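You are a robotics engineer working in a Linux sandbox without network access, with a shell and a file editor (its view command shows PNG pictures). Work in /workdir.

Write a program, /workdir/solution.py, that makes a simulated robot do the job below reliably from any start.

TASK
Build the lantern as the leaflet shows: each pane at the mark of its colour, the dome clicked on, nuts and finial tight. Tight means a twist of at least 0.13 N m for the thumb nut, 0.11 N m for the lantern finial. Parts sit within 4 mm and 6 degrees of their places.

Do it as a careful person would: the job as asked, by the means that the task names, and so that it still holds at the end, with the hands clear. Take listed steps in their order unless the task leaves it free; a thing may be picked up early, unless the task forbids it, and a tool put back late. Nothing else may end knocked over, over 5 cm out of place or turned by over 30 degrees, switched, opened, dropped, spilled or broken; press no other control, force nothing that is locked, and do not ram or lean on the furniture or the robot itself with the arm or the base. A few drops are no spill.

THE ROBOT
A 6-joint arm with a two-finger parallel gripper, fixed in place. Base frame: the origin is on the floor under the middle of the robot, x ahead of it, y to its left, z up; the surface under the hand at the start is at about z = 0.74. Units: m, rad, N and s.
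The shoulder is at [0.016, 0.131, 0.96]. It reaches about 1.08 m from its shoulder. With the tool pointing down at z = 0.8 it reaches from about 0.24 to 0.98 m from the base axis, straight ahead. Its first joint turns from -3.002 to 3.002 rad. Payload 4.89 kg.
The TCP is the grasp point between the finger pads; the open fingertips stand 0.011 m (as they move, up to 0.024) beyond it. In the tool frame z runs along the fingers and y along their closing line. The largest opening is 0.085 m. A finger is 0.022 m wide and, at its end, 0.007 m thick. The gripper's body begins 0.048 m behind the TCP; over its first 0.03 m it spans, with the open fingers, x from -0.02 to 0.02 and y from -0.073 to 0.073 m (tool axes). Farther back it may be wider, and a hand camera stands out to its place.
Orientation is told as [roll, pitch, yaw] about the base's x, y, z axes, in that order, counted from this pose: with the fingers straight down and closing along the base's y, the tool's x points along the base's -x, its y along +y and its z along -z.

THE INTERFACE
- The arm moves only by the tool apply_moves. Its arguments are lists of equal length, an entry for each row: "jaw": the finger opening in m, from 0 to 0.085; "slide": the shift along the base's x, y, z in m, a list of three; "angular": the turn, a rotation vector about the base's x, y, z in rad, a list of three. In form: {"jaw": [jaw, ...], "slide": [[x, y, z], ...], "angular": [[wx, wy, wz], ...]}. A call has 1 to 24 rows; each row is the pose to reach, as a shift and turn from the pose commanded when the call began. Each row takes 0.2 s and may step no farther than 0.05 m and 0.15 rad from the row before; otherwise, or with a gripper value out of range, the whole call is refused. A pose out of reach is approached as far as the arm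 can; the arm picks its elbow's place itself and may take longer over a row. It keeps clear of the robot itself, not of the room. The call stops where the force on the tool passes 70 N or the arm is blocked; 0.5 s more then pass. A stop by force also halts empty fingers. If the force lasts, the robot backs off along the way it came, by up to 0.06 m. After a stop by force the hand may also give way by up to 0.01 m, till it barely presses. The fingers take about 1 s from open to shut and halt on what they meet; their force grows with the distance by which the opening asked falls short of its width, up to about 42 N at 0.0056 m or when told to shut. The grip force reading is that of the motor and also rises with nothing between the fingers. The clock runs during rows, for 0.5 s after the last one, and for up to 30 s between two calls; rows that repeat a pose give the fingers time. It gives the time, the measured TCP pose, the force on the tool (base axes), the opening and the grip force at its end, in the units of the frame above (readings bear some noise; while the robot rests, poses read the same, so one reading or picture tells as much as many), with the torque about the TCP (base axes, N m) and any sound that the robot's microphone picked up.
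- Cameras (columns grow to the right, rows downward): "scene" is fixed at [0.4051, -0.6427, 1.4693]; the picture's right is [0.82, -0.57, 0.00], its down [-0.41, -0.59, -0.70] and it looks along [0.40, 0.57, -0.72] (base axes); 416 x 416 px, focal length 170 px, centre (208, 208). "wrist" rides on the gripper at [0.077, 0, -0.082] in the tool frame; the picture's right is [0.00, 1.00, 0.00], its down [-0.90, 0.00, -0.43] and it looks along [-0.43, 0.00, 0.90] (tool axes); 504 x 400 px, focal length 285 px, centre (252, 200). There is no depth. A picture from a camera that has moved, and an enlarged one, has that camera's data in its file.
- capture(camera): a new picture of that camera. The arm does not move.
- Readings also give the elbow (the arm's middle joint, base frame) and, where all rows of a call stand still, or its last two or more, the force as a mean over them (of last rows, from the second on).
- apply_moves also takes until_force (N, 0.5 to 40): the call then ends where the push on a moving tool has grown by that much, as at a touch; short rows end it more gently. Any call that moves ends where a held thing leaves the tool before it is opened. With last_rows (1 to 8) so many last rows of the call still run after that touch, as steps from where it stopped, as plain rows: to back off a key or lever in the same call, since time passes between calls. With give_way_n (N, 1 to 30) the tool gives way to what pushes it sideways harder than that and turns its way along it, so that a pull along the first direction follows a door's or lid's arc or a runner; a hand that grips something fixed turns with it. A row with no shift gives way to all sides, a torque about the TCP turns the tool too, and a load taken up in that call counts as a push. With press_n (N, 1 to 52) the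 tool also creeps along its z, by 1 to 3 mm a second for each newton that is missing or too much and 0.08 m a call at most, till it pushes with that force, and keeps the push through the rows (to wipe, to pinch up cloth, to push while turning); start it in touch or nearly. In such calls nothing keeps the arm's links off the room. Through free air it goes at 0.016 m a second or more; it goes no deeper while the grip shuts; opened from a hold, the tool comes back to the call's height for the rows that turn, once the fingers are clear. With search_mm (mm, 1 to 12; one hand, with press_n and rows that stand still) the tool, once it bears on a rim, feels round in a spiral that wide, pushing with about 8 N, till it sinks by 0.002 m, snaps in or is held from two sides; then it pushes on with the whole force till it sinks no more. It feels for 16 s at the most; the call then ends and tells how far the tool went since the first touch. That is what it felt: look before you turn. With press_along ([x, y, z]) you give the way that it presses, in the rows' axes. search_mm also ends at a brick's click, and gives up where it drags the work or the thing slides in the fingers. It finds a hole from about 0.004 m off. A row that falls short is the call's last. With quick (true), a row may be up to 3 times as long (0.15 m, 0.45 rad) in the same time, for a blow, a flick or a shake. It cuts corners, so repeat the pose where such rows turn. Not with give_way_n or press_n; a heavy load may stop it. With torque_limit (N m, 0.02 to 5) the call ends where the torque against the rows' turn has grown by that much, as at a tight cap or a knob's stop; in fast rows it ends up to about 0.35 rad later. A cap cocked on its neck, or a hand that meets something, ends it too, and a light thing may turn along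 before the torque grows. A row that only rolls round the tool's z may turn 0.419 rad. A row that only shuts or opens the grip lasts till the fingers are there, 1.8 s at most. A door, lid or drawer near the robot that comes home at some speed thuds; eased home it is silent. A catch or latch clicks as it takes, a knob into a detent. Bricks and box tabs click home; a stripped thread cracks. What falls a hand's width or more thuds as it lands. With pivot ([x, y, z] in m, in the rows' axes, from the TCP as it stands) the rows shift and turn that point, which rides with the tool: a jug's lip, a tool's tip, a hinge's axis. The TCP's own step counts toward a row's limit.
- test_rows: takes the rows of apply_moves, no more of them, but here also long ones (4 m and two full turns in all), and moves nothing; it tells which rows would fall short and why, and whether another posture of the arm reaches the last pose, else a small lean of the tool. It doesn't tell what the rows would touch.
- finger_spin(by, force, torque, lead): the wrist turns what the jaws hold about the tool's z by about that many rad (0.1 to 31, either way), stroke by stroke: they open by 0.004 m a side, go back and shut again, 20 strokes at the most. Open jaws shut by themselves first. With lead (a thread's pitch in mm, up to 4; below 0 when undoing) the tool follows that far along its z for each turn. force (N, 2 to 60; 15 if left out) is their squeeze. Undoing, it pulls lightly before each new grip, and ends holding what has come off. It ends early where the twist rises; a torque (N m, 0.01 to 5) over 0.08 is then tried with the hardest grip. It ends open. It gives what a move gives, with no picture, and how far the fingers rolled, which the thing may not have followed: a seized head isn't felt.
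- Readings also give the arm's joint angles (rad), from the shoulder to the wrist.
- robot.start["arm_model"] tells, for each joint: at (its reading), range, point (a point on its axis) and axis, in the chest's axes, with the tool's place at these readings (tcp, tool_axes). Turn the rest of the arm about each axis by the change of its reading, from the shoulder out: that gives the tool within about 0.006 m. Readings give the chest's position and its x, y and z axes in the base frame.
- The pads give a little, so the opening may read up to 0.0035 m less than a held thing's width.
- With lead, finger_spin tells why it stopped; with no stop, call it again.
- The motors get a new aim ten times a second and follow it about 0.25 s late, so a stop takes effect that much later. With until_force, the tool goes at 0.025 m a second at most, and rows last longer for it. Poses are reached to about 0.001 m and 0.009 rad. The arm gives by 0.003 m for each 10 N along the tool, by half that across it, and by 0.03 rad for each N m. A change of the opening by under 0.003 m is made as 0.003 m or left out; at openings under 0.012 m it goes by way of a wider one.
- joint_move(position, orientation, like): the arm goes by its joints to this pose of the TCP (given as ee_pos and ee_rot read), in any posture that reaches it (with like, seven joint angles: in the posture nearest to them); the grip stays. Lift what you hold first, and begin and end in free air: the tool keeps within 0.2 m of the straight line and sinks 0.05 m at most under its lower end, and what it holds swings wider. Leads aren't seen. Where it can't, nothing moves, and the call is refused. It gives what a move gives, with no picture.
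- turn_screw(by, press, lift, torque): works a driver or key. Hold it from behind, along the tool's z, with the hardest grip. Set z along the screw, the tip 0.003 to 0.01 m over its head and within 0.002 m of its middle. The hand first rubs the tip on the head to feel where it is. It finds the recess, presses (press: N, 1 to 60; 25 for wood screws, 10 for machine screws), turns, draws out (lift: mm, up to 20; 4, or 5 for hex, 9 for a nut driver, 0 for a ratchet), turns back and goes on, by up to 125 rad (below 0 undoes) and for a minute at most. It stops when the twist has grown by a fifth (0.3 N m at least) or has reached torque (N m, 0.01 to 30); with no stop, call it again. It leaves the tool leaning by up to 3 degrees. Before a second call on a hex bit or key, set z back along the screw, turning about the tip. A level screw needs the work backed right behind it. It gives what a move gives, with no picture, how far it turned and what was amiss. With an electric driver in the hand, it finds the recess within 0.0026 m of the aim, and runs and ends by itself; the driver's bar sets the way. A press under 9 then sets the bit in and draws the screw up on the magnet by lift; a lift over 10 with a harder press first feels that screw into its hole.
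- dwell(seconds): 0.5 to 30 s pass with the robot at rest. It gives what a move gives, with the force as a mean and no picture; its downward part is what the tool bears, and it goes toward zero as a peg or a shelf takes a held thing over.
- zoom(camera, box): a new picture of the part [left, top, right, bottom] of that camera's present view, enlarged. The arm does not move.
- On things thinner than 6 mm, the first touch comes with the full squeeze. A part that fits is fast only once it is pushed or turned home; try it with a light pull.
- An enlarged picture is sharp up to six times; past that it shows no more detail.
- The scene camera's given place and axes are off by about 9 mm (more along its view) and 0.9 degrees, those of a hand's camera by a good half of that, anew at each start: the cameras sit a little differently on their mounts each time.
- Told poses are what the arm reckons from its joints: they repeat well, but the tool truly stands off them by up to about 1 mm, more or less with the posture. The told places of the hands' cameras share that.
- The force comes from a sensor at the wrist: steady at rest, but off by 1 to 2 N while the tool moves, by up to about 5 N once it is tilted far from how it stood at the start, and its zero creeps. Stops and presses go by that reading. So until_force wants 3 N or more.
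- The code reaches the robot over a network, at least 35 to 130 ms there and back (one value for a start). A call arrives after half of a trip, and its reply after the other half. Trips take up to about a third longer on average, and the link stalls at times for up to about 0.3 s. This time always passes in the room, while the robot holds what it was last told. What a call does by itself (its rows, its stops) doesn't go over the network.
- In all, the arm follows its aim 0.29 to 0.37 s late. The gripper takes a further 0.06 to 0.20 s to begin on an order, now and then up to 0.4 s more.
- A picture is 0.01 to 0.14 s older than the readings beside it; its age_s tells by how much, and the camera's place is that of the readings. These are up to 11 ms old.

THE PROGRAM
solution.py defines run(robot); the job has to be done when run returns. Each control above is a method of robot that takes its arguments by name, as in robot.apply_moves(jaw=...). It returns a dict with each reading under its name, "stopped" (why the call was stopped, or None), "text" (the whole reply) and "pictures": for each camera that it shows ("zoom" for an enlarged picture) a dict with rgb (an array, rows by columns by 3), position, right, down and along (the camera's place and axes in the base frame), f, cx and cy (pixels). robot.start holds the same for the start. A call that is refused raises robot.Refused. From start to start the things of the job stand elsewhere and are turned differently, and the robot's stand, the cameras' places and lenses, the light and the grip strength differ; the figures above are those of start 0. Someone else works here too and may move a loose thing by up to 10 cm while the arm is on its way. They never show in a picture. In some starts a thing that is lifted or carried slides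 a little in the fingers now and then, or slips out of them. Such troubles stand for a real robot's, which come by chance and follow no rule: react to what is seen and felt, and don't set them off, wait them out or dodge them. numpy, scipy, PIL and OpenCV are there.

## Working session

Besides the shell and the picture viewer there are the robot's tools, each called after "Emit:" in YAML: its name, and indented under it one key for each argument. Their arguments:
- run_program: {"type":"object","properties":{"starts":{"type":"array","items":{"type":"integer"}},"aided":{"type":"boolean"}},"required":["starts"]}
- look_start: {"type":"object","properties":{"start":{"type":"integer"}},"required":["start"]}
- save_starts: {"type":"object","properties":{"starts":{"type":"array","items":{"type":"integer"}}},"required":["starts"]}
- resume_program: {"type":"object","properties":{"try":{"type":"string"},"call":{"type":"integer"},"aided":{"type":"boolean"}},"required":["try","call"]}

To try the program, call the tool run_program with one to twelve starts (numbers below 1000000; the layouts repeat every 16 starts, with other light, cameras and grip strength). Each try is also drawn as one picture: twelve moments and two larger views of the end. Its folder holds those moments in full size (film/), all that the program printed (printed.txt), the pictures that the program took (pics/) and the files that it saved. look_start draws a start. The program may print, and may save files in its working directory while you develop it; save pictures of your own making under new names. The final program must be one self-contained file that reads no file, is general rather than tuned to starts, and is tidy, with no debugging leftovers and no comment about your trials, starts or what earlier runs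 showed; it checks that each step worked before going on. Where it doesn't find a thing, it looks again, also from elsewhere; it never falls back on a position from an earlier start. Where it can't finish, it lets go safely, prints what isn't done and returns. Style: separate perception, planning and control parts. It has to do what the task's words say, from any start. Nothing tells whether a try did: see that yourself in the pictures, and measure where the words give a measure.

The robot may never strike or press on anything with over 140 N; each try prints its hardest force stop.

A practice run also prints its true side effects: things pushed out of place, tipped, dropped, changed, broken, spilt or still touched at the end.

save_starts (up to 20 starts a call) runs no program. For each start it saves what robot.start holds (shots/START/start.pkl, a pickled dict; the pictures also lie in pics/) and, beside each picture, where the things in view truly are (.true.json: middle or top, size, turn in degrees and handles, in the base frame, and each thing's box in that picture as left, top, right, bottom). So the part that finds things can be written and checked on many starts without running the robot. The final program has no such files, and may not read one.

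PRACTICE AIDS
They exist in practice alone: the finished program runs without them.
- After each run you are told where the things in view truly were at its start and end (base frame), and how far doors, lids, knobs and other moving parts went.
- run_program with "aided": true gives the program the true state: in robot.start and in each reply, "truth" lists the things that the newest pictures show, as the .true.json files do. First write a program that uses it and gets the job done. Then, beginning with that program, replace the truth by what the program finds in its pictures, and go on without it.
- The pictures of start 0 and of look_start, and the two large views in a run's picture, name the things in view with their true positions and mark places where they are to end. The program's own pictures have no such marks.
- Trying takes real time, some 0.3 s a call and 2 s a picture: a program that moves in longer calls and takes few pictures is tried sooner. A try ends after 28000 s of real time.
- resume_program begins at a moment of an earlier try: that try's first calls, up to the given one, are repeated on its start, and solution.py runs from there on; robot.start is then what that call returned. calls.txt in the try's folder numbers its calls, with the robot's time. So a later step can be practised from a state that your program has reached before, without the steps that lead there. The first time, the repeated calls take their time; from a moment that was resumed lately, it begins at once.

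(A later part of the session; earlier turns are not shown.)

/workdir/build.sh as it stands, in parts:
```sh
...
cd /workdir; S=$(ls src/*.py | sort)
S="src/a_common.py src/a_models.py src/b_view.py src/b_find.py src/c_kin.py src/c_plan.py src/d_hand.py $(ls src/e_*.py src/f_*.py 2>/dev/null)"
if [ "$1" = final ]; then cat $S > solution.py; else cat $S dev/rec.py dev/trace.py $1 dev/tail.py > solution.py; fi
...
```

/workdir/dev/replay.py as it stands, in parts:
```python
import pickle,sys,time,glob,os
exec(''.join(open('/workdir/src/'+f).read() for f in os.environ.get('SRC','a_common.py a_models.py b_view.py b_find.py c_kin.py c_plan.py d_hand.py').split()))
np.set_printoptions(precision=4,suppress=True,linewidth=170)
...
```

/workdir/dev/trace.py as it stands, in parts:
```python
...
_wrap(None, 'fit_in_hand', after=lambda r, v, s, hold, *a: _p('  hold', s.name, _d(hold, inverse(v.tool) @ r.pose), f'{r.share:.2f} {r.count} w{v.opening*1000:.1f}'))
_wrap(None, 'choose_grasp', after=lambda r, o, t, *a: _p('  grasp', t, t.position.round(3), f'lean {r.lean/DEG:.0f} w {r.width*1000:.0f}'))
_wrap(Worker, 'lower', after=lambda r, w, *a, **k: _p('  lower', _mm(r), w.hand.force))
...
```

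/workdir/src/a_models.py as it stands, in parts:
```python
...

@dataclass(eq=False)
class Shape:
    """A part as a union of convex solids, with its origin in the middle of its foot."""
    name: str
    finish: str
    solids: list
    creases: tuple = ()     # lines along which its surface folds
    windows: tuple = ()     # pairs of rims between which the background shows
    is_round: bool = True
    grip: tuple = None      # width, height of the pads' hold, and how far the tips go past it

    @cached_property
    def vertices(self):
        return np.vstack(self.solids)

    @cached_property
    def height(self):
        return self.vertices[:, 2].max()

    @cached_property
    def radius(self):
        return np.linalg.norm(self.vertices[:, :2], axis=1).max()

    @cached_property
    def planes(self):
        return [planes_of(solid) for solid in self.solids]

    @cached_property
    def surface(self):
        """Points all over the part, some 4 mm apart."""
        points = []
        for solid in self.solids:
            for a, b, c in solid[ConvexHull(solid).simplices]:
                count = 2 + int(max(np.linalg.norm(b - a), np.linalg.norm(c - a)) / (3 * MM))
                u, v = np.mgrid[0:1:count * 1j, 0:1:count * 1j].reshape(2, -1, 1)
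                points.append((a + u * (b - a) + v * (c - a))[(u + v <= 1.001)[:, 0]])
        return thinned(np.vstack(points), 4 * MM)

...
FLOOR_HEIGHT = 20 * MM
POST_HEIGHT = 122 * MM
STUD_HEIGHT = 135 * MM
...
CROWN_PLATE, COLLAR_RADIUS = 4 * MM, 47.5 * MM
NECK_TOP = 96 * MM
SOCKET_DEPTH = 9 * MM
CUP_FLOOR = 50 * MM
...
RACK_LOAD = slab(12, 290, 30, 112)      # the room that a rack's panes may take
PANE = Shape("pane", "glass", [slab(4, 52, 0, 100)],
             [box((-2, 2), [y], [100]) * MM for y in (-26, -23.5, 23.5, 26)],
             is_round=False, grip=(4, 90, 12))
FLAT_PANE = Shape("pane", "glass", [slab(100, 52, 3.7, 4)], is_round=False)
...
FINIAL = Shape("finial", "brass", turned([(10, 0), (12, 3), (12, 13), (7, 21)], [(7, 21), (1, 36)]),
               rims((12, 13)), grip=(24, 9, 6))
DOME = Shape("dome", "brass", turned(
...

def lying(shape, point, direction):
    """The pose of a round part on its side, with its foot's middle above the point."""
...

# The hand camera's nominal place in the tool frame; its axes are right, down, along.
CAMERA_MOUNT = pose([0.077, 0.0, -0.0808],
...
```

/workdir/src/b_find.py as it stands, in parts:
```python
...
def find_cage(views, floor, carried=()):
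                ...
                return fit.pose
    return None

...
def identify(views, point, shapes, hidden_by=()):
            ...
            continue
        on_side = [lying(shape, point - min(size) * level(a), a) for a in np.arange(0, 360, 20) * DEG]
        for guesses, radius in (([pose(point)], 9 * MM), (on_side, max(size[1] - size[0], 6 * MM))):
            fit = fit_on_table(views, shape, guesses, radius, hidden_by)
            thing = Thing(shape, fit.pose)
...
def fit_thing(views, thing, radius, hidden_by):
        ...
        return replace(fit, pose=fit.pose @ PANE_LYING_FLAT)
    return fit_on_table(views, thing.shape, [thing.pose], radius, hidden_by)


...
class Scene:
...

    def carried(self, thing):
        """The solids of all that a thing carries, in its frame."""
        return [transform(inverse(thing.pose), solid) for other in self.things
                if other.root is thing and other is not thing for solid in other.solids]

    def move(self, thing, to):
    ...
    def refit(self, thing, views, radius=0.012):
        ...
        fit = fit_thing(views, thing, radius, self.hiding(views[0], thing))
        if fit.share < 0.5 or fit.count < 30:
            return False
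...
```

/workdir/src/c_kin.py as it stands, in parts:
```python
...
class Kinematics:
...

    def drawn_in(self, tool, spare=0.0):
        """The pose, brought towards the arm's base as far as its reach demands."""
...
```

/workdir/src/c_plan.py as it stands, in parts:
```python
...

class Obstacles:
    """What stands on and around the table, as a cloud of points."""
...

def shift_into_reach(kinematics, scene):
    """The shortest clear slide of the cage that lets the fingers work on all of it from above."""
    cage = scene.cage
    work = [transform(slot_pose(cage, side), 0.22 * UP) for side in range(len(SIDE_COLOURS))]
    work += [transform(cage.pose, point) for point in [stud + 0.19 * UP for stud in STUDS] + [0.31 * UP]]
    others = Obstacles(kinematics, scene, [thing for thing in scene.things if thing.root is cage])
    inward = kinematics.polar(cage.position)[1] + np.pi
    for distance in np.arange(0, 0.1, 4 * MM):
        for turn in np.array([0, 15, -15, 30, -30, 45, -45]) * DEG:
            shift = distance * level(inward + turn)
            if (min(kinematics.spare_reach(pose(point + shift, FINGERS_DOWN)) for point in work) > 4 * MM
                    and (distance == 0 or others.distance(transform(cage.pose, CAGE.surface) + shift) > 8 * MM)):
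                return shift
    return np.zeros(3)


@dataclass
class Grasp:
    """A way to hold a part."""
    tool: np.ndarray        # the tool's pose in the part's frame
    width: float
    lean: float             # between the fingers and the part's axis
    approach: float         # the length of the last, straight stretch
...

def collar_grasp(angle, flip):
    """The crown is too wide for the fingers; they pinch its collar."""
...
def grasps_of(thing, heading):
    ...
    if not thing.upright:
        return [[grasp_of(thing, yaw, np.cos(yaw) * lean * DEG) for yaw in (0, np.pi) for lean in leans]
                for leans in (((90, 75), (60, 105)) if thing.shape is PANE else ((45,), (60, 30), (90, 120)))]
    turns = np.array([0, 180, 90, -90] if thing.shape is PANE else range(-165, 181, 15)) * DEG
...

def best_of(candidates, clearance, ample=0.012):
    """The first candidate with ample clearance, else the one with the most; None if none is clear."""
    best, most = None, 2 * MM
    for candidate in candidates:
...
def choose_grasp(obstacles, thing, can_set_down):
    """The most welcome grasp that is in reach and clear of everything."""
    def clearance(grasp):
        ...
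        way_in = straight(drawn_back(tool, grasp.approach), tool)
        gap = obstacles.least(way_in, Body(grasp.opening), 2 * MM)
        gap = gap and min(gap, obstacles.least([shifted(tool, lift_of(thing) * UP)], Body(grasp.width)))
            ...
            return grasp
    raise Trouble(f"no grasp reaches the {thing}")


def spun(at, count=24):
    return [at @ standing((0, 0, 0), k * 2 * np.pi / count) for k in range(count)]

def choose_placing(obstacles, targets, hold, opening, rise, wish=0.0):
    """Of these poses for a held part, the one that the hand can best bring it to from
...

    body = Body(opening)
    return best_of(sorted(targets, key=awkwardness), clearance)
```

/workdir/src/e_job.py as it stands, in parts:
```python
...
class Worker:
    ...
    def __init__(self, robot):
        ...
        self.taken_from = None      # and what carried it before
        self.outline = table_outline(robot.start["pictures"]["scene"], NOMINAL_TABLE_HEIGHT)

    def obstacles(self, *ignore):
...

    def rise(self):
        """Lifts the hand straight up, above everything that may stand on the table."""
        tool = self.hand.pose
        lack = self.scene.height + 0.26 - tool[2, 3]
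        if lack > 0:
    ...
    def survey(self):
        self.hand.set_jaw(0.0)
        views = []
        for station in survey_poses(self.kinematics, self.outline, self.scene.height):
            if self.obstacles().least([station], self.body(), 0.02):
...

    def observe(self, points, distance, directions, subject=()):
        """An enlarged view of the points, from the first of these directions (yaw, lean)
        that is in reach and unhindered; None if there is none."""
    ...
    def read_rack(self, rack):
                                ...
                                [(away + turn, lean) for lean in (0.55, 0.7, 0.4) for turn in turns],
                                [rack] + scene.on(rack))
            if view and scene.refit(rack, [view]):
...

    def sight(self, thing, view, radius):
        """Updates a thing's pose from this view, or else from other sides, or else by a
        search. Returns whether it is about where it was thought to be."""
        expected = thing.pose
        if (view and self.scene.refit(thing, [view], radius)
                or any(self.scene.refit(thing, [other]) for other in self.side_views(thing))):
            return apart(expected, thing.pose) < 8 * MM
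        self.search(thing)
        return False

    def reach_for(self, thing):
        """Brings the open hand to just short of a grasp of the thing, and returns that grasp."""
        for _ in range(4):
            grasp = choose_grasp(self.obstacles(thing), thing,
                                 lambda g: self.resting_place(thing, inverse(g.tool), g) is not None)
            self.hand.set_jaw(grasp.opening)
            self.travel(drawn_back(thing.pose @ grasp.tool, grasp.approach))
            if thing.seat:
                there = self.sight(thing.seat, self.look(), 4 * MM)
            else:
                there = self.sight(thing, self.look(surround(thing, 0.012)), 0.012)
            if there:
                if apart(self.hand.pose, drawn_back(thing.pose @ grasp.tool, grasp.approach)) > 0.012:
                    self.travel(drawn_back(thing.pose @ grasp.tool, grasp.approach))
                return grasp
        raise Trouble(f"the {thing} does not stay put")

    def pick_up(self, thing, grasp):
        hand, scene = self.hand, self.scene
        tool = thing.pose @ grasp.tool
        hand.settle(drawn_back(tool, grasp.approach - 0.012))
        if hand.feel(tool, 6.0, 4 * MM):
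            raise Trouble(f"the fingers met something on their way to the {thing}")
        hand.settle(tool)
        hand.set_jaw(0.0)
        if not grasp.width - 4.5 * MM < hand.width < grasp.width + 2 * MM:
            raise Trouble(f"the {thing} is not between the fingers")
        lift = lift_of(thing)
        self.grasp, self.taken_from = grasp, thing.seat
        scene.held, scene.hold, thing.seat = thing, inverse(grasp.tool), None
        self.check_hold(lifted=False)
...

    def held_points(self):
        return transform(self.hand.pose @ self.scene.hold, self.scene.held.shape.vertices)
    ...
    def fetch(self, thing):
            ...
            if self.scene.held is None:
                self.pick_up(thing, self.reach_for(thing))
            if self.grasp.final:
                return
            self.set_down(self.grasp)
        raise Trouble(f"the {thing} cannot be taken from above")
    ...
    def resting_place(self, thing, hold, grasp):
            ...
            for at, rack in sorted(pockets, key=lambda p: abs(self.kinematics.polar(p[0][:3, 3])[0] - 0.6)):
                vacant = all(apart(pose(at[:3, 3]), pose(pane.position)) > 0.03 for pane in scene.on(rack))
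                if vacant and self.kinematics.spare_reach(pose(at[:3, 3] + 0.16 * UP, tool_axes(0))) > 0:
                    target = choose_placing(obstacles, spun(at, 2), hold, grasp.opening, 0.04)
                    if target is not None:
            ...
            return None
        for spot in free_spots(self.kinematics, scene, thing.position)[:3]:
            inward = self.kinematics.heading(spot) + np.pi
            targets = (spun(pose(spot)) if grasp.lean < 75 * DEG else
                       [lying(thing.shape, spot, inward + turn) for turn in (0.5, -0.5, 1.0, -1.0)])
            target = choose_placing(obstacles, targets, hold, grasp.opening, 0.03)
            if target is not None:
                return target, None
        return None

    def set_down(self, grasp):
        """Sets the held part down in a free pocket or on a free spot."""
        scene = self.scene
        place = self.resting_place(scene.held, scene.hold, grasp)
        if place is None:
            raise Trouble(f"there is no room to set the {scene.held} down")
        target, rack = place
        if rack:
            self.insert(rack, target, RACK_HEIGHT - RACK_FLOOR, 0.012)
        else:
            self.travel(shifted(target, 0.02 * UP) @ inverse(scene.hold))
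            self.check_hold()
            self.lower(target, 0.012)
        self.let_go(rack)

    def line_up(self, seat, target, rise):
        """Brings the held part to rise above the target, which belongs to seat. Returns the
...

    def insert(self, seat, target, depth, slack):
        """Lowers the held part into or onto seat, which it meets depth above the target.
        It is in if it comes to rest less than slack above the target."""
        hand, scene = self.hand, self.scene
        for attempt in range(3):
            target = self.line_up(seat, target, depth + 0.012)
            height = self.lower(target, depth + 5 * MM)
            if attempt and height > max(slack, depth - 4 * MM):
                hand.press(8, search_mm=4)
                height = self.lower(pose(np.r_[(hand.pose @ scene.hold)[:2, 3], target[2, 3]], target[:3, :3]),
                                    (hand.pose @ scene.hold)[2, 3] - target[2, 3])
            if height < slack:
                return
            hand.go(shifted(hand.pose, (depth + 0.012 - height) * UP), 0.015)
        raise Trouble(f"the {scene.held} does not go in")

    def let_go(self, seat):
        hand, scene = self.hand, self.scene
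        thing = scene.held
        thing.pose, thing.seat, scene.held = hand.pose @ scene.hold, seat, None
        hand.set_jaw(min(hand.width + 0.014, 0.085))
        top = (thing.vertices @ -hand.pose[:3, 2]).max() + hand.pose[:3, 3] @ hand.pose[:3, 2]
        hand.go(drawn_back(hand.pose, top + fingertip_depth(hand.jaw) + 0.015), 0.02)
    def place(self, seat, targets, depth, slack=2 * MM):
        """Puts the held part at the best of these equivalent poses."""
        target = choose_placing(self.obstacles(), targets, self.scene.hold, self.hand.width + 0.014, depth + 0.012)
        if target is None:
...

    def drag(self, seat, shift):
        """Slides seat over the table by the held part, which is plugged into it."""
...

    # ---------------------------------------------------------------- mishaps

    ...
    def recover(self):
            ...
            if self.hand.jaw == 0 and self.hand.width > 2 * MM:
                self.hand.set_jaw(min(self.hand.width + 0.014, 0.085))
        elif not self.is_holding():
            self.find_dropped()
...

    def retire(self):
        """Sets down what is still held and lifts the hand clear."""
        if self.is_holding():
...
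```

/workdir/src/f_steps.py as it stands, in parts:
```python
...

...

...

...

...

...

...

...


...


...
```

View /workdir/dev/v.png

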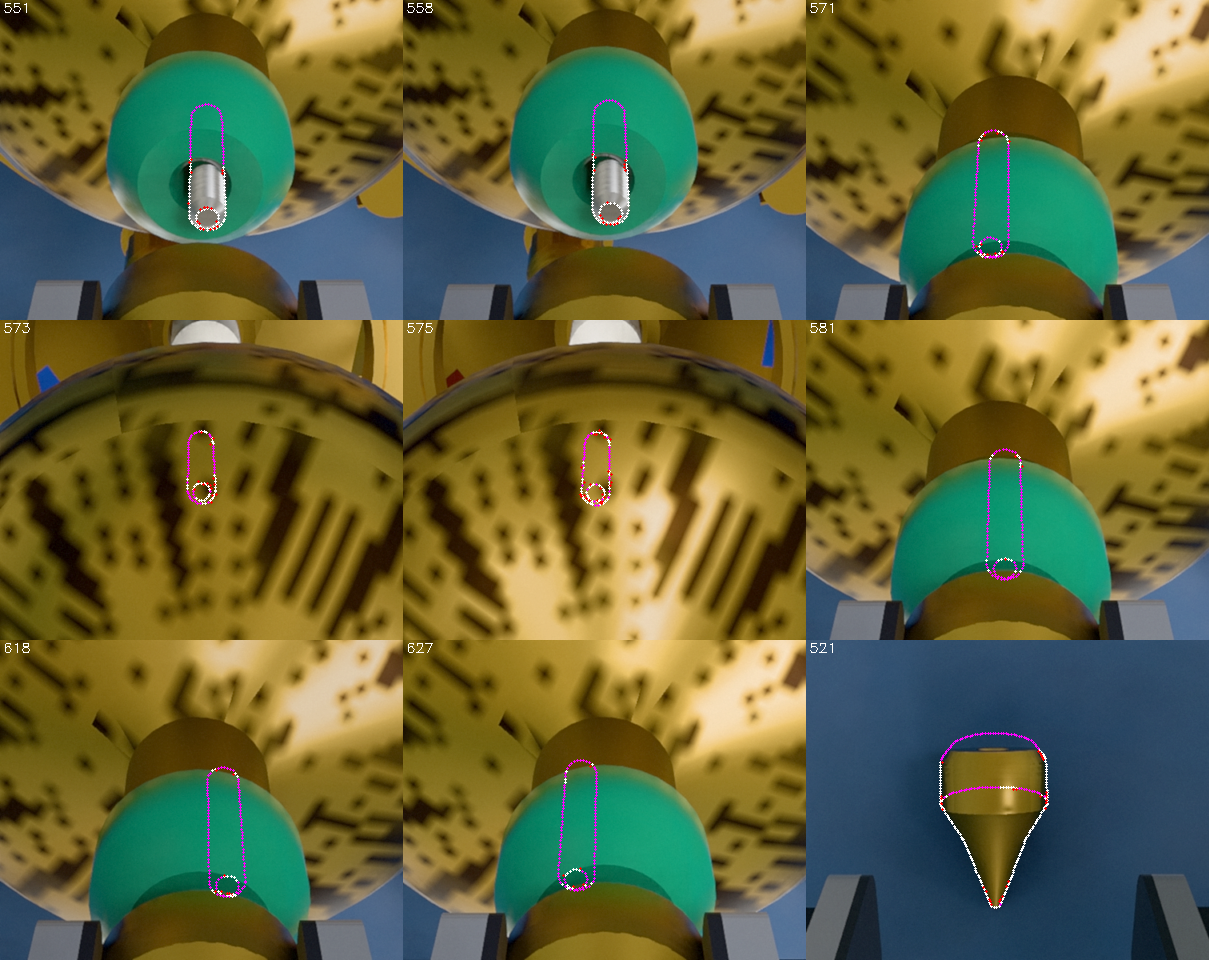

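```bash
cd /workdir/dev && cp -r ../src /tmp/src_bak1 && python3 - <<'EOF'
from ed import *
# ---- models
sub('a_models.py','''    grip: tuple = None      # width, height of the pads' hold, and how far the tips go past it
''','''    grip: tuple = None      # in mm: width, height of the pads' hold, how far the tips go past it
    tilts: tuple = (90 * DEG,)      # of its axis, when it lies on its side
''')
sub('a_models.py','NECK_TOP = 96 * MM\n','')
sub('a_models.py','''PANE = Shape("pane", "glass", [slab(4, 52, 0, 100)],
             [box((-2, 2), [y], [100]) * MM for y in (-26, -23.5, 23.5, 26)],
             is_round=False, grip=(4, 90, 12))''','''PANE = Shape("pane", "glass", [slab(4, 52, 0, 100)], is_round=False, grip=(4, 90, 12))''')
sub('a_models.py','''               rims((12, 13)), grip=(24, 9, 6))''','''               rims((12, 13)), grip=(24, 9, 6), tilts=(90 * DEG, 115 * DEG))''')
cut('a_models.py','def lying(','# The hand camera','''def resting(shape, point, direction, tilt):
    """The pose of a part that touches the table with its foot's middle above the point
    and its axis tilted in that direction."""
    axes = rotation(UP * direction) @ rotation([0, tilt, 0])
    return pose(point - (shape.vertices @ axes[2]).min() * UP, axes)


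''')
# ---- perception
cut('b_find.py','''        on_side = [lying(''','''            fit = fit_on_table(views, shape, guesses''','''        trials = [([pose(point)], 9 * MM)] + [
            ([resting(shape, point - min(size) * level(a), a, tilt) for a in np.arange(0, 360, 20) * DEG],
             max(size[1] - size[0], 6 * MM)) for tilt in shape.tilts]
        for guesses, radius in trials:
''')
sub('b_find.py','''    return fit_on_table(views, thing.shape, [thing.pose], radius, hidden_by)
''','''    if thing.upright:
        return fit_on_table(views, thing.shape, [thing.pose], radius, hidden_by)
    below, direction = np.r_[thing.position[:2], thing.vertices[:, 2].min()], bearing(thing.pose[:3, 2])
    fits = [fit_on_table(views, thing.shape, [resting(thing.shape, below, direction + turn * DEG, tilt)
                                              for turn in (0, -15, 15)], radius, hidden_by)
            for tilt in thing.shape.tilts]
    return max(fits, key=lambda fit: fit.share)
''')
sub('b_find.py','fit.share < 0.5 or fit.count < 30','fit.share < 0.5 or fit.count < 20')
# ---- planning
cut('c_plan.py','@dataclass\nclass Grasp','def collar_grasp','''@dataclass
class Grasp:
    """A way to hold a part."""
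    tool: np.ndarray        # the tool's pose in the part's frame
    width: float
    lean: float             # between the fingers and the part's axis
    approach: float         # the length of the last, straight stretch
    final: bool             # whether the part can be assembled with it
    play: float = 0.018     # how much wider than the part the fingers open

    @property
    def opening(self):
        return self.width + self.play


def droop_of(thing):
    """How far a lying part's axis points below the level."""
    return max(0.0, lean_of(thing.pose) - 90 * DEG)


def grasp_of(thing, yaw, lean):
    """The grasp from this side of the part, with the fingertips clear of its foot and of the table."""
    width, height, past = np.array(thing.shape.grip) * MM
    by_edges = thing.shape is PANE and abs(np.cos(yaw)) > 0.5
    if by_edges:
        width = 52 * MM
    tool = drawn_back(pose(height * UP, tool_axes(yaw, lean)), fingertip_depth(width) - past)
    corners = box((-PAD_HALF_WIDTH, PAD_HALF_WIDTH), [0], [fingertip_depth(width)])
    tool = shifted(tool, UP * max(0.0, 1.5 * MM - transform(tool, corners)[:, 2].min()))
    above_table = transform(thing.pose @ tool, corners)[:, 2].min() - thing.vertices[:, 2].min()
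    tool = shifted(tool, thing.pose[2, :3] * max(0.0, 1.2 * MM - above_table))
    approach = thing.shape.height - height + past + 0.022
    between_panes = by_edges and thing.upright
    return Grasp(tool, width, abs(lean), approach, lean == 0 and not by_edges, 0.007 if between_panes else 0.018)


''')
sub('c_plan.py','''        return [[grasp_of(thing, yaw, np.cos(yaw) * lean * DEG) for yaw in (0, np.pi) for lean in leans]
                for leans in (((90, 75), (60, 105)) if thing.shape is PANE else ((45,), (60, 30), (90, 120)))]''','''        groups = ((90, 75), (60, 105)) if thing.shape is PANE else ((45,), (60, 30), (90, 120))
        return [[grasp_of(thing, yaw, np.cos(yaw) * (lean * DEG + droop_of(thing)))
                 for yaw in (0, np.pi) for lean in leans] for leans in groups]''')
sub('c_plan.py','''def best_of(candidates, clearance, ample=0.012):
    """The first candidate with ample clearance, else the one with the most; None if none is clear."""
    best, most = None, 2 * MM''','''def best_of(candidates, clearance, ample=0.012):
    """The first candidate with ample clearance, else the one with the most; None if none is clear."""
    best, most = None, 0.0''')
sub('c_plan.py','class Obstacles:','''TIGHT = 1.5 * MM    # the least clearance for fingers that work close to a part


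class Obstacles:''')
sub('c_plan.py','Body(grasp.opening), 2 * MM)','Body(grasp.opening), TIGHT)')
sub('c_plan.py','''def spun(at''','''def choose_pinch(obstacles, cage, shift):
    """A pinch of one of the cage's posts, low down and from outside, to slide the cage by."""
    def pinch(post, lean):
        tips = pose(post + 0.05 * UP, tool_axes(bearing(-post), lean))
        return Grasp(drawn_back(tips, fingertip_depth(POST_WIDTH) - 8 * MM), POST_WIDTH, lean, 0.05, False)

    def clearance(grasp):
        tool = cage.pose @ grasp.tool
        slid = shifted(tool, shift)
        return min(obstacles.least(straight(drawn_back(tool, grasp.approach), tool), Body(grasp.opening), TIGHT),
                   obstacles.least(straight(drawn_back(slid, 0.02), drawn_back(slid, 0.06)), Body(0.085), -1.0) and 1)

    leading = sorted(POSTS, key=lambda post: -(cage.pose[:3, :3] @ post) @ shift)[:4]
    grasp = best_of([pinch(post, lean * DEG) for post in leading for lean in (45, 35, 55)], clearance, 5 * MM)
    if grasp is None:
        raise Trouble("no grasp reaches the cage")
    return grasp


def spun(at''')
cut('c_plan.py','def choose_placing','''    body = Body(opening)''','''def choose_placing(obstacles, targets, hold, opening, rise):
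    """Of these poses for a held part, the one that the hand can best bring it to from rise above it."""
    def clearance(target):
        tool = target @ inverse(hold)
        return obstacles.least([tool, shifted(tool, rise * UP), drawn_back(tool, 0.03)], body, TIGHT)

    def awkwardness(target):
        tool = target @ inverse(hold)
        return abs(wrap(bearing(tool[:3, 1]) - np.pi / 2 - obstacles.kinematics.heading(tool[:3, 3])))

''')
sub('a_models.py','POST_HEIGHT = 122 * MM','POST_HEIGHT, POST_WIDTH = 122 * MM, 19 * MM')
EOF
grep -n "lying(" ../src/*.py
```

```text
../src/e_job.py:275:                       [lying(thing.shape, spot, inward + turn) for turn in (0.5, -0.5, 1.0, -1.0)])
```

```bash
cd /workdir/dev && python3 - <<'EOF'
from ed import *
cut('c_plan.py','def choose_pinch','def spun(at','''def choose_pinch(kinematics, scene, shift):
    """A pinch of one of the cage's posts, low down and from outside, to slide the cage by."""
    def pinch(post, lean):
        tips = pose(post + 0.05 * UP, tool_axes(bearing(-post), lean))
        return Grasp(drawn_back(tips, fingertip_depth(POST_WIDTH) - 8 * MM), POST_WIDTH, lean, 0.05, False)

    def clearance(grasp):
        tool, body = cage.pose @ grasp.tool, Body(grasp.opening)
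        way_in = straight(drawn_back(tool, grasp.approach), tool)
        return min(everything.least(way_in, body, TIGHT), others.least([shifted(p, shift) for p in way_in], body))

    cage = scene.cage
    everything, others = Obstacles(kinematics, scene), Obstacles(kinematics, scene, scene.family(cage))
    leading = sorted(POSTS, key=lambda post: -(cage.pose[:3, :3] @ post) @ shift)[:4]
    return best_of([pinch(post, lean * DEG) for post in leading for lean in (45, 55, 35)], clearance, 5 * MM)


''')
sub('c_plan.py','[thing for thing in scene.things if thing.root is cage])','scene.family(cage))')
sub('b_find.py','''    def carried(self, thing):
        """The solids of all that a thing carries, in its frame."""
        return [transform(inverse(thing.pose), solid) for other in self.things
                if other.root is thing and other is not thing for solid in other.solids]
''','''    def family(self, thing):
        """All that stands on the table in one piece with this thing."""
        return [other for other in self.things if other.root is thing.root]

    def carried(self, thing):
        """The solids of all that a thing on the table carries, in its frame."""
        return [transform(inverse(thing.pose), solid) for other in self.family(thing)
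                if other is not thing for solid in other.solids]
''')
sub('e_job.py','''directions,
                                [other for other in self.scene.things if other.root is thing.root])''','''directions,
                                self.scene.family(thing))''')
sub('e_job.py','[rack] + scene.on(rack))','scene.family(rack))')
sub('e_job.py','''    def rise(self):
        """Lifts the hand straight up, above everything that may stand on the table."""
        tool = self.hand.pose
        lack = self.scene.height + 0.26 - tool[2, 3]''','''    def rise(self, height=0.26):
        """Lifts the hand straight up, above the parts on the table."""
        tool = self.hand.pose
        lack = self.scene.height + height - tool[2, 3]''')
cut('e_job.py','    def sight(','    def held_points','''    def sight(self, thing, view, radius):
        """Updates a thing's pose from this view, or else from views of what carries it, or else
        by a search. Returns whether it is about where it was thought to be."""
        expected = thing.pose
        if (view and self.scene.refit(thing, [view], radius)
                or any(self.scene.refit(thing.root, [other]) for other in self.side_views(thing.root))):
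            return apart(expected, thing.pose) < 8 * MM
        self.search(thing)
        return False

    def reach_for(self, thing, plan):
        """Brings the open hand to just short of the grasp that plan() gives, and returns that grasp."""
        for _ in range(4):
            grasp = plan()
            if grasp is None:
                raise Trouble(f"no grasp reaches the {thing}")
            self.hand.set_jaw(grasp.opening)
            self.travel(drawn_back(thing.pose @ grasp.tool, grasp.approach))
            if thing.seat:
                there = self.sight(thing.seat, self.look(), 4 * MM)
            else:
                there = self.sight(thing, self.look(surround(thing, 0.012)), 0.012)
            if there:
                if apart(self.hand.pose, drawn_back(thing.pose @ grasp.tool, grasp.approach)) > 0.012:
                    self.travel(drawn_back(thing.pose @ grasp.tool, grasp.approach))
                return grasp
        raise Trouble(f"the {thing} does not stay put")

    def close_on(self, thing, grasp):
        hand, tool = self.hand, thing.pose @ grasp.tool
        hand.settle(drawn_back(tool, grasp.approach - 0.012))
        if hand.feel(tool, 6.0, 4 * MM):
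            raise Trouble(f"the fingers met something on their way to the {thing}")
        hand.settle(tool)
        hand.set_jaw(0.0)
        if not grasp.width - 4.5 * MM < hand.width < grasp.width + 2 * MM:
            raise Trouble(f"the {thing} is not between the fingers")

    def pick_up(self, thing):
        hand, scene = self.hand, self.scene

        def can_set_down(grasp):
            return self.resting_place(thing, inverse(grasp.tool), grasp) is not None

        grasp = self.reach_for(thing, lambda: choose_grasp(self.obstacles(thing), thing, can_set_down))
        self.close_on(thing, grasp)
        lift = lift_of(thing)
        self.grasp, self.taken_from = grasp, thing.seat
        scene.held, scene.hold, thing.seat = thing, inverse(grasp.tool), None
        self.check_hold(lifted=False)
        hand.go(shifted(hand.pose, lift * UP), 0.012)

    def slide_cage(self):
        """Slides the cage towards the arm by one of its posts, if part of it is out of reach."""
        hand, scene = self.hand, self.scene
        shift = shift_into_reach(self.kinematics, scene)
        if not shift.any():
            return
        grasp = self.reach_for(scene.cage, lambda: choose_pinch(self.kinematics, scene, shift))
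        self.close_on(scene.cage, grasp)
        before = hand.pose
        hand.feel(shifted(before, shift), 30.0, 3 * MM)
        scene.move(scene.cage, shifted(scene.cage.pose, (hand.pose - before)[:3, 3] * [1, 1, 0]))
        hand.go(shifted(hand.pose, -unit(shift) * MM))
        hand.set_jaw(grasp.opening)
        hand.go(drawn_back(hand.pose, grasp.approach), 0.02)
        self.sight(scene.cage, None, 0.012)

''')
sub('e_job.py','self.pick_up(thing, self.reach_for(thing))','self.pick_up(thing)')
sub('c_plan.py','''    raise Trouble(f"no grasp reaches the {thing}")''','''    return None''')
sub('c_plan.py','''    """The most welcome grasp that is in reach and clear of everything."""''','''    """The most welcome grasp that is in reach and clear of everything, or None."""''')
cut('e_job.py','''        for spot in free_spots(self.kinematics, scene, thing.position)[:3]:''','    def line_up','''        for spot in free_spots(self.kinematics, scene, thing.position)[:3]:
            for targets in ways_to_rest(thing, grasp, spot, self.kinematics.heading(spot) + np.pi):
                target = choose_placing(obstacles, targets, hold, grasp.opening, 0.03)
                if target is not None:
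                    return target, None
        return None

    def set_down(self):
        """Sets the held part down in a free pocket or on a free spot."""
        scene, thing = self.scene, self.scene.held
        place = self.resting_place(thing, scene.hold, self.grasp)
        if place is None:
            raise Trouble(f"there is no room to set the {thing} down")
        target, rack = place
        if rack:
            target = self.insert(rack, target, RACK_HEIGHT - RACK_FLOOR, 0.012)
        else:
            self.travel(shifted(target, 0.02 * UP) @ inverse(scene.hold))
            self.check_hold()
            self.lower(target, 0.012)
        self.let_go(rack)
        rights_itself = not rack and lean_of(target) < 45 * DEG
        thing.pose = pose(np.r_[target[:2, 3], scene.height]) if rights_itself else target

''')
sub('e_job.py','self.set_down(self.grasp)','self.set_down()',2)
sub('c_plan.py','def choose_placing','''def ways_to_rest(thing, grasp, spot, inward):
    """Groups of poses in which a part may be let go on a spot: on its foot, at worst a little
    aslant, or else on its side and pointing inward, so that the next grasp can stand it up."""
    droop = droop_of(thing)
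    if grasp.lean - droop > 75 * DEG:
        return [[resting(thing.shape, spot, inward + turn, lean_of(thing.pose)) for turn in (0.5, -0.5, 1.0, -1.0)]]
    return [[resting(thing.shape, spot, yaw * DEG, tilt) for yaw in range(0, 360, 15)]
            for tilt in np.unique([0, droop / 2, droop])]


def choose_placing''')
cut('e_job.py','    def insert(','    def let_go','''    def insert(self, seat, target, depth, slack):
        """Lowers the held part into or onto seat, which it meets depth above the target. It is in
        if it comes to rest less than slack above the target. Returns the target as last seen."""
        hand, scene = self.hand, self.scene
        for attempt in range(3):
            target = self.line_up(seat, target, depth + 0.012)
            height = self.lower(target, depth + 5 * MM)
            if attempt and height > max(slack, depth - 4 * MM):
                hand.press(8, search_mm=4)
                found = (hand.pose @ scene.hold)[:3, 3]
                height = self.lower(pose(np.r_[found[:2], target[2, 3]], target[:3, :3]), found[2] - target[2, 3])
            if height < slack:
                return target
            held_back = hand.feel(shifted(hand.pose, (depth + 0.012 - height) * UP), 7.0, 3 * MM)
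            if held_back and seat.shape is STUD:    # the thread has taken it
                return target
        raise Trouble(f"the {scene.held} does not go in")

''')
sub('e_job.py','''        hand.set_jaw(min(hand.width + 0.014, 0.085))
        top =''','''        hand.set_jaw(self.release_opening())
        top =''')
sub('e_job.py','''    def let_go(''','''    def release_opening(self):
        return min(self.hand.width + 0.014, self.grasp.opening)

    def let_go(''')
sub('e_job.py','self.scene.hold, self.hand.width + 0.014, depth + 0.012)','self.scene.hold, self.release_opening(), depth + 0.012)')
cut('e_job.py','    def drag(','    # ---------------------------------------------------------------- mishaps','')
sub('e_job.py','''                self.hand.set_jaw(min(self.hand.width + 0.014, 0.085))
        elif''','''                self.hand.set_jaw(min(self.hand.width + 0.01, 0.085))
        elif''')
# ---- steps
cut('f_steps.py','def fit_holder','def fit_candle','''def fit_holder(worker):
    cage, holder = worker.scene.cage, next_part(worker, HOLDER)
    worker.fetch(holder)
    worker.place(cage, spun(on_axis(cage, FLOOR_HEIGHT)), SOCKET_DEPTH)
    worker.let_go(cage)
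    worker.confirm(holder, on_axis(cage, FLOOR_HEIGHT))


''')
cut('f_steps.py','def fit_pane','def fit_crown_on','''def fit_pane(worker, sides):
    """Fits a pane on the first of these sides that lacks one. Panes that are out of easy reach
    go last: they are taken anew from a pocket that a nearer one has left."""
    scene, cage = worker.scene, worker.scene.cage
    vacant = [side for side in sides if scene.is_vacant(cage, slot_pose(cage, side))]
    panes = {side: next_part(worker, PANE, SIDE_COLOURS[side]) for side in vacant}
    side = min(vacant, key=lambda s: (panes[s] is not scene.held, not worker.kinematics.is_near(panes[s].position)))
    worker.fetch(panes[side])
    worker.place(cage, spun(slot_pose(cage, side), 2), POST_HEIGHT - FLOOR_HEIGHT, 0.012)
    worker.let_go(cage)
    worker.confirm(panes[side], slot_pose(cage, side))


''')
cut('f_steps.py','STEPS = (','''         + [("crown"''','''STEPS = ([("cage", Worker.slide_cage), ("candle holder", fit_holder), ("candle", fit_candle)]
         + [(f"pane {k + 1}", partial(fit_pane, sides=PANE_ORDER[k // 4])) for k in range(len(SIDE_COLOURS))]
''')
sub('f_steps.py','THREAD_ENTRY =','PANE_ORDER = ((3, 2, 1, 0), (7, 6, 5, 4))      # the sides of the leaflet\'s two steps\nTHREAD_ENTRY =')
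sub('b_find.py','''    def family(''','''    def is_vacant(self, seat, place):
        return all(np.linalg.norm(thing.position - place[:3, 3]) > 0.025 for thing in self.on(seat))

    def family(''')
sub('c_kin.py','''    def drawn_in(''','''    def is_near(self, point):
        """Whether the fingers reach from straight above what stands at this point."""
        return self.spare_reach(pose(point + 0.15 * UP, FINGERS_DOWN)) > 0

    def drawn_in(''')
cut('e_job.py','''                vacant = all(apart''','''                    target = choose_placing(obstacles, spun(at, 2)''','''                if scene.is_vacant(rack, at) and self.kinematics.is_near(at[:3, 3]):
''')
cut('f_steps.py','def persist',None,'''def persist(worker, step, tries=5):
    """Does a step; after a mishap it clears up and tries again."""
    for attempt in range(1, tries + 1):
        try:
            if attempt > 1:
                worker.recover()
            return step(worker)
        except (Trouble, worker.robot.Refused):
            if attempt == tries:
                raise


def build(worker, steps):
    """Does the steps, taking each off the list once it is done."""
    while steps:
        persist(worker, steps[0][1])
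        steps.pop(0)
    worker.rise(0.42)


def run(robot):
    worker, steps = Worker(robot), list(STEPS)
    try:
        persist(worker, Worker.get_bearings, 3)
        build(worker, steps)
    except Exception as error:
        print(f"Stopped: {error}. Not done: {', '.join(name for name, _ in steps) or 'lifting the hand clear'}.")
        worker.retire()
''')
cut('e_job.py','    def retire',None,'''    def retire(self):
        """Sets down what is still held and lifts the hand clear, as far as that can be done."""
        def put_away():
            self.rise()
            if self.is_holding():
                self.set_down()

        for action in (put_away, partial(self.rise, 0.42)):
            try:
                action()
            except (Trouble, self.robot.Refused) as error:
                print(f"While clearing away: {error}.")


''')
sub('e_job.py','''        self.outline = table_outline(robot.start["pictures"]["scene"], NOMINAL_TABLE_HEIGHT)
''','')
sub('e_job.py','''        views = []
        for station in survey_poses(self.kinematics, self.outline, self.scene.height):''','''        outline = table_outline(self.robot.start["pictures"]["scene"], self.scene.height)
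        views = []
        for station in survey_poses(self.kinematics, outline, self.scene.height):''')
EOF
sed -i "/_wrap(Worker, 'drag'/d" trace.py
sed -i "s/_wrap(None, 'choose_grasp', after=lambda r, o, t, \*a: _p/_wrap(None, 'choose_grasp', after=lambda r, o, t, *a: r and _p/" trace.py
cat >> trace.py <<'EOF'
_wrap(None, 'choose_pinch', after=lambda r, k, s, shift: _p('  DRAG', _mm(shift), r and r.lean / DEG))
_wrap(Worker, 'close_on', after=lambda r, w, t, g: t.shape is CAGE and _p('  post width', w.hand.width))
EOF
cd .. && ./build.sh && cd dev && python3 t6.py
```

```text
green pane [0.8588 0.5453 0.7481] 0.9671224149306583 rel yaw -4.707688532657625
   []
   [(15, 52, 5, (-0.1), (2.7)), (15, 52, 5, (3.1), (2.7))]
   [(30, 52, 61, (-0.1), (2.8)), (30, 52, 61, (3.1), (2.8))]
   [(40, 52, 89, (-0.1), (3.0)), (40, 52, 89, (3.1), (3.0))]
   [(50, 52, 107, (-0.1), (-2.0)), (50, 52, 107, (3.1), (-2.0))]
   [(60, 52, 113, (-0.1), (-43.8)), (60, 52, 113, (3.1), (-43.8))]
red pane [0.8322 0.6123 0.7481] 0.985426435723675 rel yaw -8.944364583626957
   []
   []
   [(30, 52, 40, (-0.2), (2.8)), (30, 52, 40, (3.0), (2.8))]
   [(40, 52, 67, (-0.1), (3.0)), (40, 52, 67, (3.0), (3.0))]
   [(50, 52, 85, (-0.1), (1.3)), (50, 52, 85, (3.0), (1.3))]
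   [(60, 52, 90, (-0.1), (-45.3)), (60, 52, 90, (3.0), (-45.3))]
yellow pane [0.8057 0.6792 0.7481] 1.0085498277154301 rel yaw -13.044271028618729
   []
   []
   [(30, 52, 14, (-0.2), (5.5)), (30, 52, 14, (2.9), (5.5))]
   [(40, 52, 40, (-0.2), (5.7)), (40, 52, 40, (2.9), (5.7))]
   [(50, 52, 57, (-0.2), (1.8)), (50, 52, 57, (3.0), (1.8))]
   [(60, 52, 62, (-0.1), (-17.9)), (60, 52, 62, (3.0), (-17.9))]
```

```bash
cd /workdir/dev && python3 - <<'EOF'
from ed import *
cut('c_plan.py','def shift_into_reach','@dataclass\nclass Grasp','''def shift_into_reach(kinematics, scene):
    """The shortest clear slide of the cage that lets the fingers work on all of it from
    above; None if it needs none or has no room."""
    def spare_reach(shift):
        return min(kinematics.spare_reach(pose(point + shift, FINGERS_DOWN)) for point in work)

    cage = scene.cage
    work = [transform(slot_pose(cage, side), 0.22 * UP) for side in range(len(SIDE_COLOURS))]
    work += [transform(cage.pose, point) for point in [stud + 0.19 * UP for stud in STUDS] + [0.31 * UP]]
    if spare_reach(0) > 2 * MM:
        return None
    others = Obstacles(kinematics, scene, scene.family(cage))
    inward = kinematics.polar(cage.position)[1] + np.pi
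    for distance in np.arange(4 * MM, 0.15, 2 * MM):
        for turn in np.array([0, 15, -15, 30, -30, 45, -45]) * DEG:
            shift = distance * level(inward + turn)
            if spare_reach(shift) > 7 * MM and others.distance(transform(cage.pose, CAGE.surface) + shift) > 5 * MM:
                return shift
    return None


''')
cut('e_job.py','    def slide_cage','    def held_points','''    def slide_cage(self, shift):
        """Slides the cage over the table by one of its posts."""
        hand, scene = self.hand, self.scene
        grasp = self.reach_for(scene.cage, lambda: choose_pinch(self.kinematics, scene, shift))
        self.close_on(scene.cage, grasp)
        before = hand.pose
        hand.feel(shifted(before, shift), 30.0, 3 * MM)
        scene.move(scene.cage, shifted(scene.cage.pose, (hand.pose - before)[:3, 3] * [1, 1, 0]))
        hand.go(shifted(hand.pose, -unit(shift) * MM))
        hand.set_jaw(grasp.opening)
        hand.go(drawn_back(hand.pose, grasp.approach), 0.02)
        self.sight(scene.cage, None, 0.012)

''')
sub('f_steps.py','def fit_holder','''def bring_cage_near(worker):
    for _ in range(3):
        shift = shift_into_reach(worker.kinematics, worker.scene)
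        if shift is None:
            return
        worker.slide_cage(shift)
    raise Trouble("the cage does not slide into reach")


def fit_holder''')
sub('f_steps.py','Worker.slide_cage','bring_cage_near')
EOF
cat > x1.py <<'EOF'
def run(robot):
    t = robot.start['time_s']
    if t < 200:
        worker = _resumed(robot, '023_start31', 60); build(worker, STEPS[:4])
    elif t < 600:
        worker = _resumed(robot, '023_start16', 222); build(worker, STEPS[8:11])
    else:
        worker = _resumed(robot, '023_start27', 499); build(worker, STEPS[18:])
    _save(worker, 'end')
EOF
cd .. && ./build.sh dev/x1.py; grep -- '--- ' runs/023_start16/trace.txt | tail -1
```

```text
[222] --- t=422 [(7, 'yellow pane')]
```

Emit:
resume_program:
  try: "023_start31"
  call: 60
  aided: true

```text
start 31: the program ran to its end; ended at 207 s after 49 calls; force stops 0; side effects: lantern cage is still touched; picture: runs/025_start31/film.png
truly, at the start (base frame, m): lantern cage middle [0.761, 0.45, 0.807], turned 90.0 degrees; lantern pane middle [0.52, 0.819, 0.798], turned 18.0 degrees; lantern pane middle [0.541, 0.75, 0.798], turned 18.0 degrees; lantern pane middle [0.563, 0.681, 0.798], turned 18.0 degrees; lantern pane middle [0.585, 0.613, 0.798], turned 18.0 degrees; lantern pane middle [0.735, 0.832, 0.798], turned -8.0 degrees; lantern pane middle [0.725, 0.761, 0.798], turned -8.0 degrees; lantern pane middle [0.716, 0.69, 0.798], turned -8.0 degrees; lantern pane middle [0.706, 0.618, 0.798], turned -8.0 degrees; candle holder middle [0.81, 0.647, 0.774], turned 22.0 degrees; short candle middle [0.76, 0.321, 0.769], turned 37.0 degrees; lantern crown middle [0.48, 0.339, 0.75], turned 37.0 degrees; lantern bead middle [0.802, 0.077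, 0.752], turned 111.0 degrees; thumb nut middle [0.53, 0.027, 0.751], turned -143.0 degrees; thumb nut middle [0.598, 0.069, 0.751], turned -167.0 degrees; thumb nut middle [0.739, 0.166, 0.751], turned -80.0 degrees
truly, at the end (base frame, m): lantern cage middle [0.761, 0.449, 0.807], turned 90.0 degrees; lantern pane middle [0.52, 0.819, 0.798], turned 18.0 degrees; lantern pane middle [0.541, 0.75, 0.798], turned 18.0 degrees; lantern pane middle [0.563, 0.681, 0.798], turned 18.0 degrees; lantern pane middle [0.585, 0.613, 0.798], turned 18.0 degrees; lantern pane middle [0.735, 0.832, 0.798], turned -8.0 degrees; lantern pane middle [0.725, 0.761, 0.798], turned -8.0 degrees; lantern pane middle [0.716, 0.69, 0.798], turned -8.0 degrees; lantern pane middle [0.706, 0.618, 0.798], turned -8.0 degrees; candle holder middle [0.81, 0.647, 0.774], turned 22.0 degrees; short candle middle [0.76, 0.321, 0.769], turned 37.0 degrees; lantern crown middle [0.48, 0.339, 0.75], turned 37.0 degrees; lantern dome middle [0.883, 0.217, 0.804], turned -5.0 degrees; pane holder middle [0.72, 0.725, 0.755], turned -98.0 degrees; pane holder middle [0.552, 0.716, 0.755], turned -72.0 degrees; leaflet middle [1.046, 0.517, 0.873], turned -96.0 degrees
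exception
```

```bash
cd /workdir; cut -c1-160 runs/025_start31/trace.txt; cd dev; python3 t_calls.py 025_start31 60 80 200
```

```text
[60] --- t=122 [(0, 'cage')]
[60]   DRAG [-26.9 -17.3   0. ] 45.0
[63]   refit cage [-1.  -0.2  0. ] r[0.  0.  0.2] 0.65 99
[68] TROUBLE the cage is not between the fingers
[70]   DRAG [-26.9 -17.3   0. ] 45.0
[73]   refit cage [0.3 0.2 0. ] r[0. 0. 0.] 0.68 104
[78] TROUBLE the cage is not between the fingers
[80]   DRAG [-26.9 -17.3   0. ] 45.0
[83]   refit cage [ 0.7 -0.1  0. ] r[0.  0.  0.1] 0.69 107
[87] TROUBLE the cage is not between the fingers
[89]   DRAG [-26.9 -17.3   0. ] 45.0
[92]   refit cage [-0.5 -0.   0. ] r[ 0.   0.  -0.1] 0.69 105
[98] TROUBLE the cage is not between the fingers
[100]   DRAG [-26.9 -17.3   0. ] 45.0
[103]   refit cage [0.  0.1 0. ] r[0. 0. 0.] 0.67 103
[109] TROUBLE the cage is not between the fingers
[109] Traceback (most recent call last):
  File "solution.py", line 2322, in run
  File "solution.py", line 2314, in run
  File "solution.py", line 2204, in build
  File "solution.py", line 2260, in f
  File "solution.py", line 2195, in persist
  File "solution.py", line 2100, in bring_cage_near
  File "solution.py", line 1871, in slide_cage
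  File "solution.py", line 2260, in f
  File "solution.py", line 1851, in close_on
<run_path>.Trouble: the cage is not between the fingers

61 2r jaw37 [0. 0. 0.]  [ 561.   746.3 1064.9] F [-1.6, 0.3, -0.6] T [-0.06, -0.29, -0.07] w37.0 
62 17r jaw37 [  80.7 -345.  -228.3]  [642.4 401.8 837.3] F [-4.2, 0.4, -0.4] T [-0.07, -0.51, -0.23] w37.0 
63 zoom
64 4r jaw37 [ 6.9  2.2 -8.8]  [648.7 403.8 827.8] F [-3.9, -0.1, -0.6] T [-0.02, -0.52, -0.19] w37.0 
65 2r jaw37 [0.2 0.1 0.4]  [648.8 403.9 828.6] F [-4.1, 0.3, -0.7] T [-0.06, -0.55, -0.23] w37.0 
66 11r jaw37 [ 24.9  10.3 -27.2] {'until_force': 6.0} [674.  414.3 801.4] F [-3.9, 0.3, -0.8] T [-0.03, -0.52, -0.23] w37.0 
67 4r jaw37 [-0.3 -0.1 -0. ]  [673.9 414.3 801.5] F [-3.8, 0.1, -1.1] T [0.0, -0.55, -0.21] w37.0 
68 2r jaw0 [0. 0. 0.]  [673.8 414.5 801.5] F [-4.6, 1.4, -0.7] T [-0.15, -0.6, -0.37] w22.1 
69 2r jaw32 [0. 0. 0.]  [673.6 413.8 801.3] F [-3.7, 0.4, -1.1] T [-0.03, -0.54, -0.23] w32.3 
70 10r jaw32 [  0.    0.  198.8]  [ 674.   414.  1000.2] F [-3.6, 0.1, -1.1] T [-0.01, -0.53, -0.22] w32.3 
71 2r jaw37 [0. 0. 0.]  [ 674.   414.  1000.1] F [-3.5, 0.1, -1.1] T [-0.02, -0.52, -0.22] w37.3 
72 7r jaw37 [ -33.   -13.3 -163.4]  [639.9 401.  836.4] F [-3.8, 0.3, -0.7] T [-0.04, -0.5, -0.22] w37.3 
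73 zoom
74 4r jaw37 [ 9.1  3.3 -8. ]  [650.1 403.7 828.9] F [-4.3, -0.1, -1.1] T [-0.01, -0.6, -0.23] w37.3 
75 2r jaw37 [-1.   0.4 -0.6]  [649.1 404.4 827.9] F [-4.2, -0.2, -0.6] T [0.0, -0.54, -0.22] w37.3 
76 11r jaw37 [ 24.9  10.  -26.5] {'until_force': 6.0} [673.4 414.6 801.5] F [-3.9, 0.1, -0.8] T [-0.02, -0.53, -0.21] w37.3 
77 4r jaw37 [ 0.6 -0.2 -0.1]  [674.1 414.1 801.5] F [-4.2, 0.2, -0.6] T [-0.04, -0.53, -0.24] w37.3 
78 2r jaw0 [0. 0. 0.]  [673.9 414.6 801.6] F [-4.9, 2.6, -1.0] T [-0.13, -0.64, -0.29] w22.1 
79 2r jaw32 [0. 0. 0.]  [674.  414.3 801.6] F [-3.9, 0.3, -0.7] T [-0.05, -0.52, -0.23] w32.3 
80 10r jaw32 [  0.    0.  198.6]  [674.5 414.2 999.9] F [-3.8, 0.1, -1.1] T [-0.01, -0.53, -0.23] w32.3 
```

View /workdir/runs/025_start31/film.png

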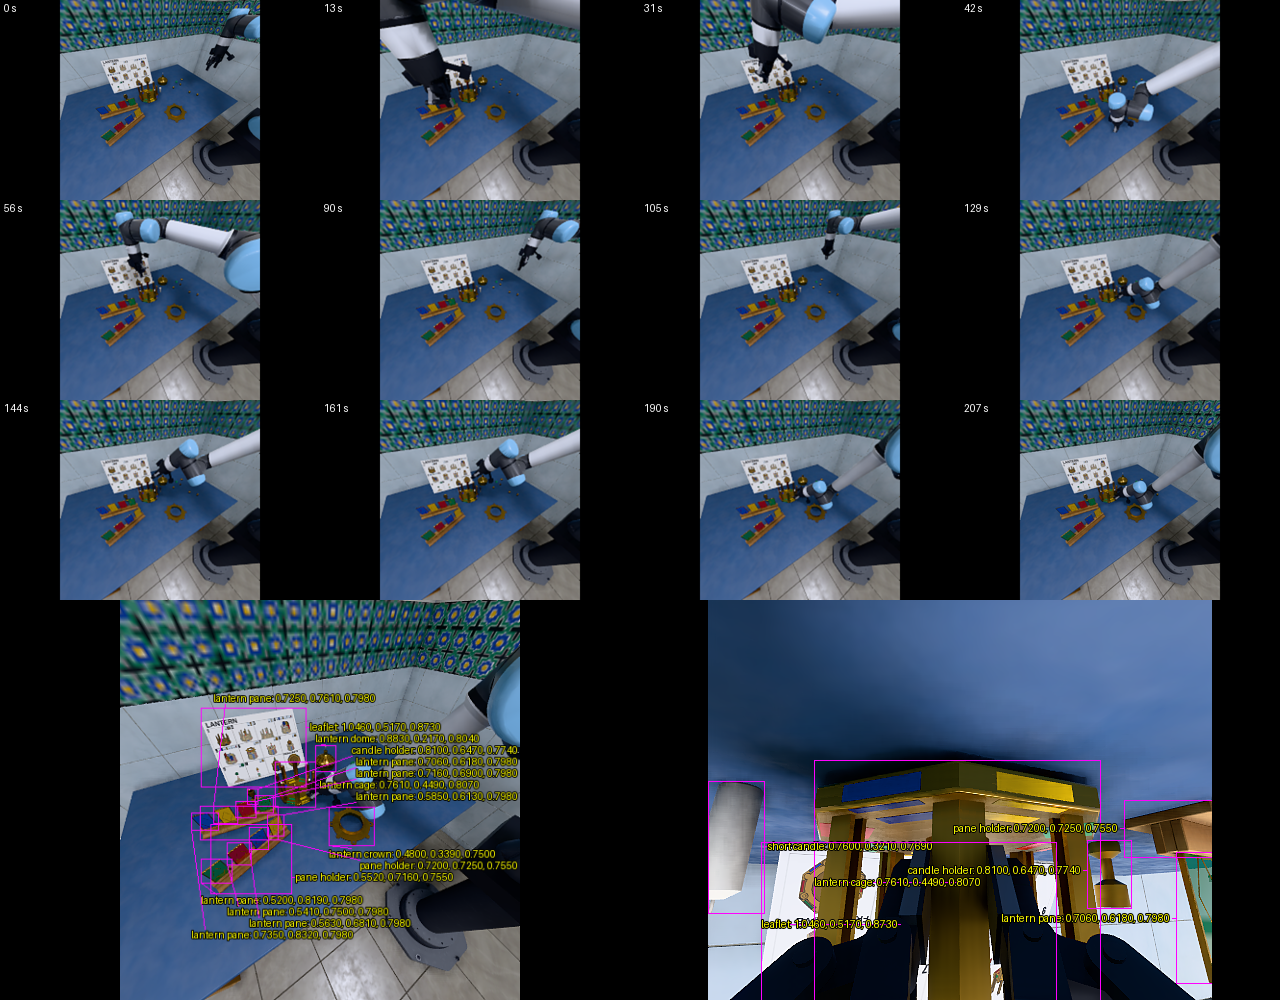

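```bash
cd /workdir && sed -i 's/POST_WIDTH = 122 \* MM, 19 \* MM/POST_WIDTH = 122 * MM, 23 * MM/' src/a_models.py && ./build.sh dev/x1.py
```

```text
(no output)
```

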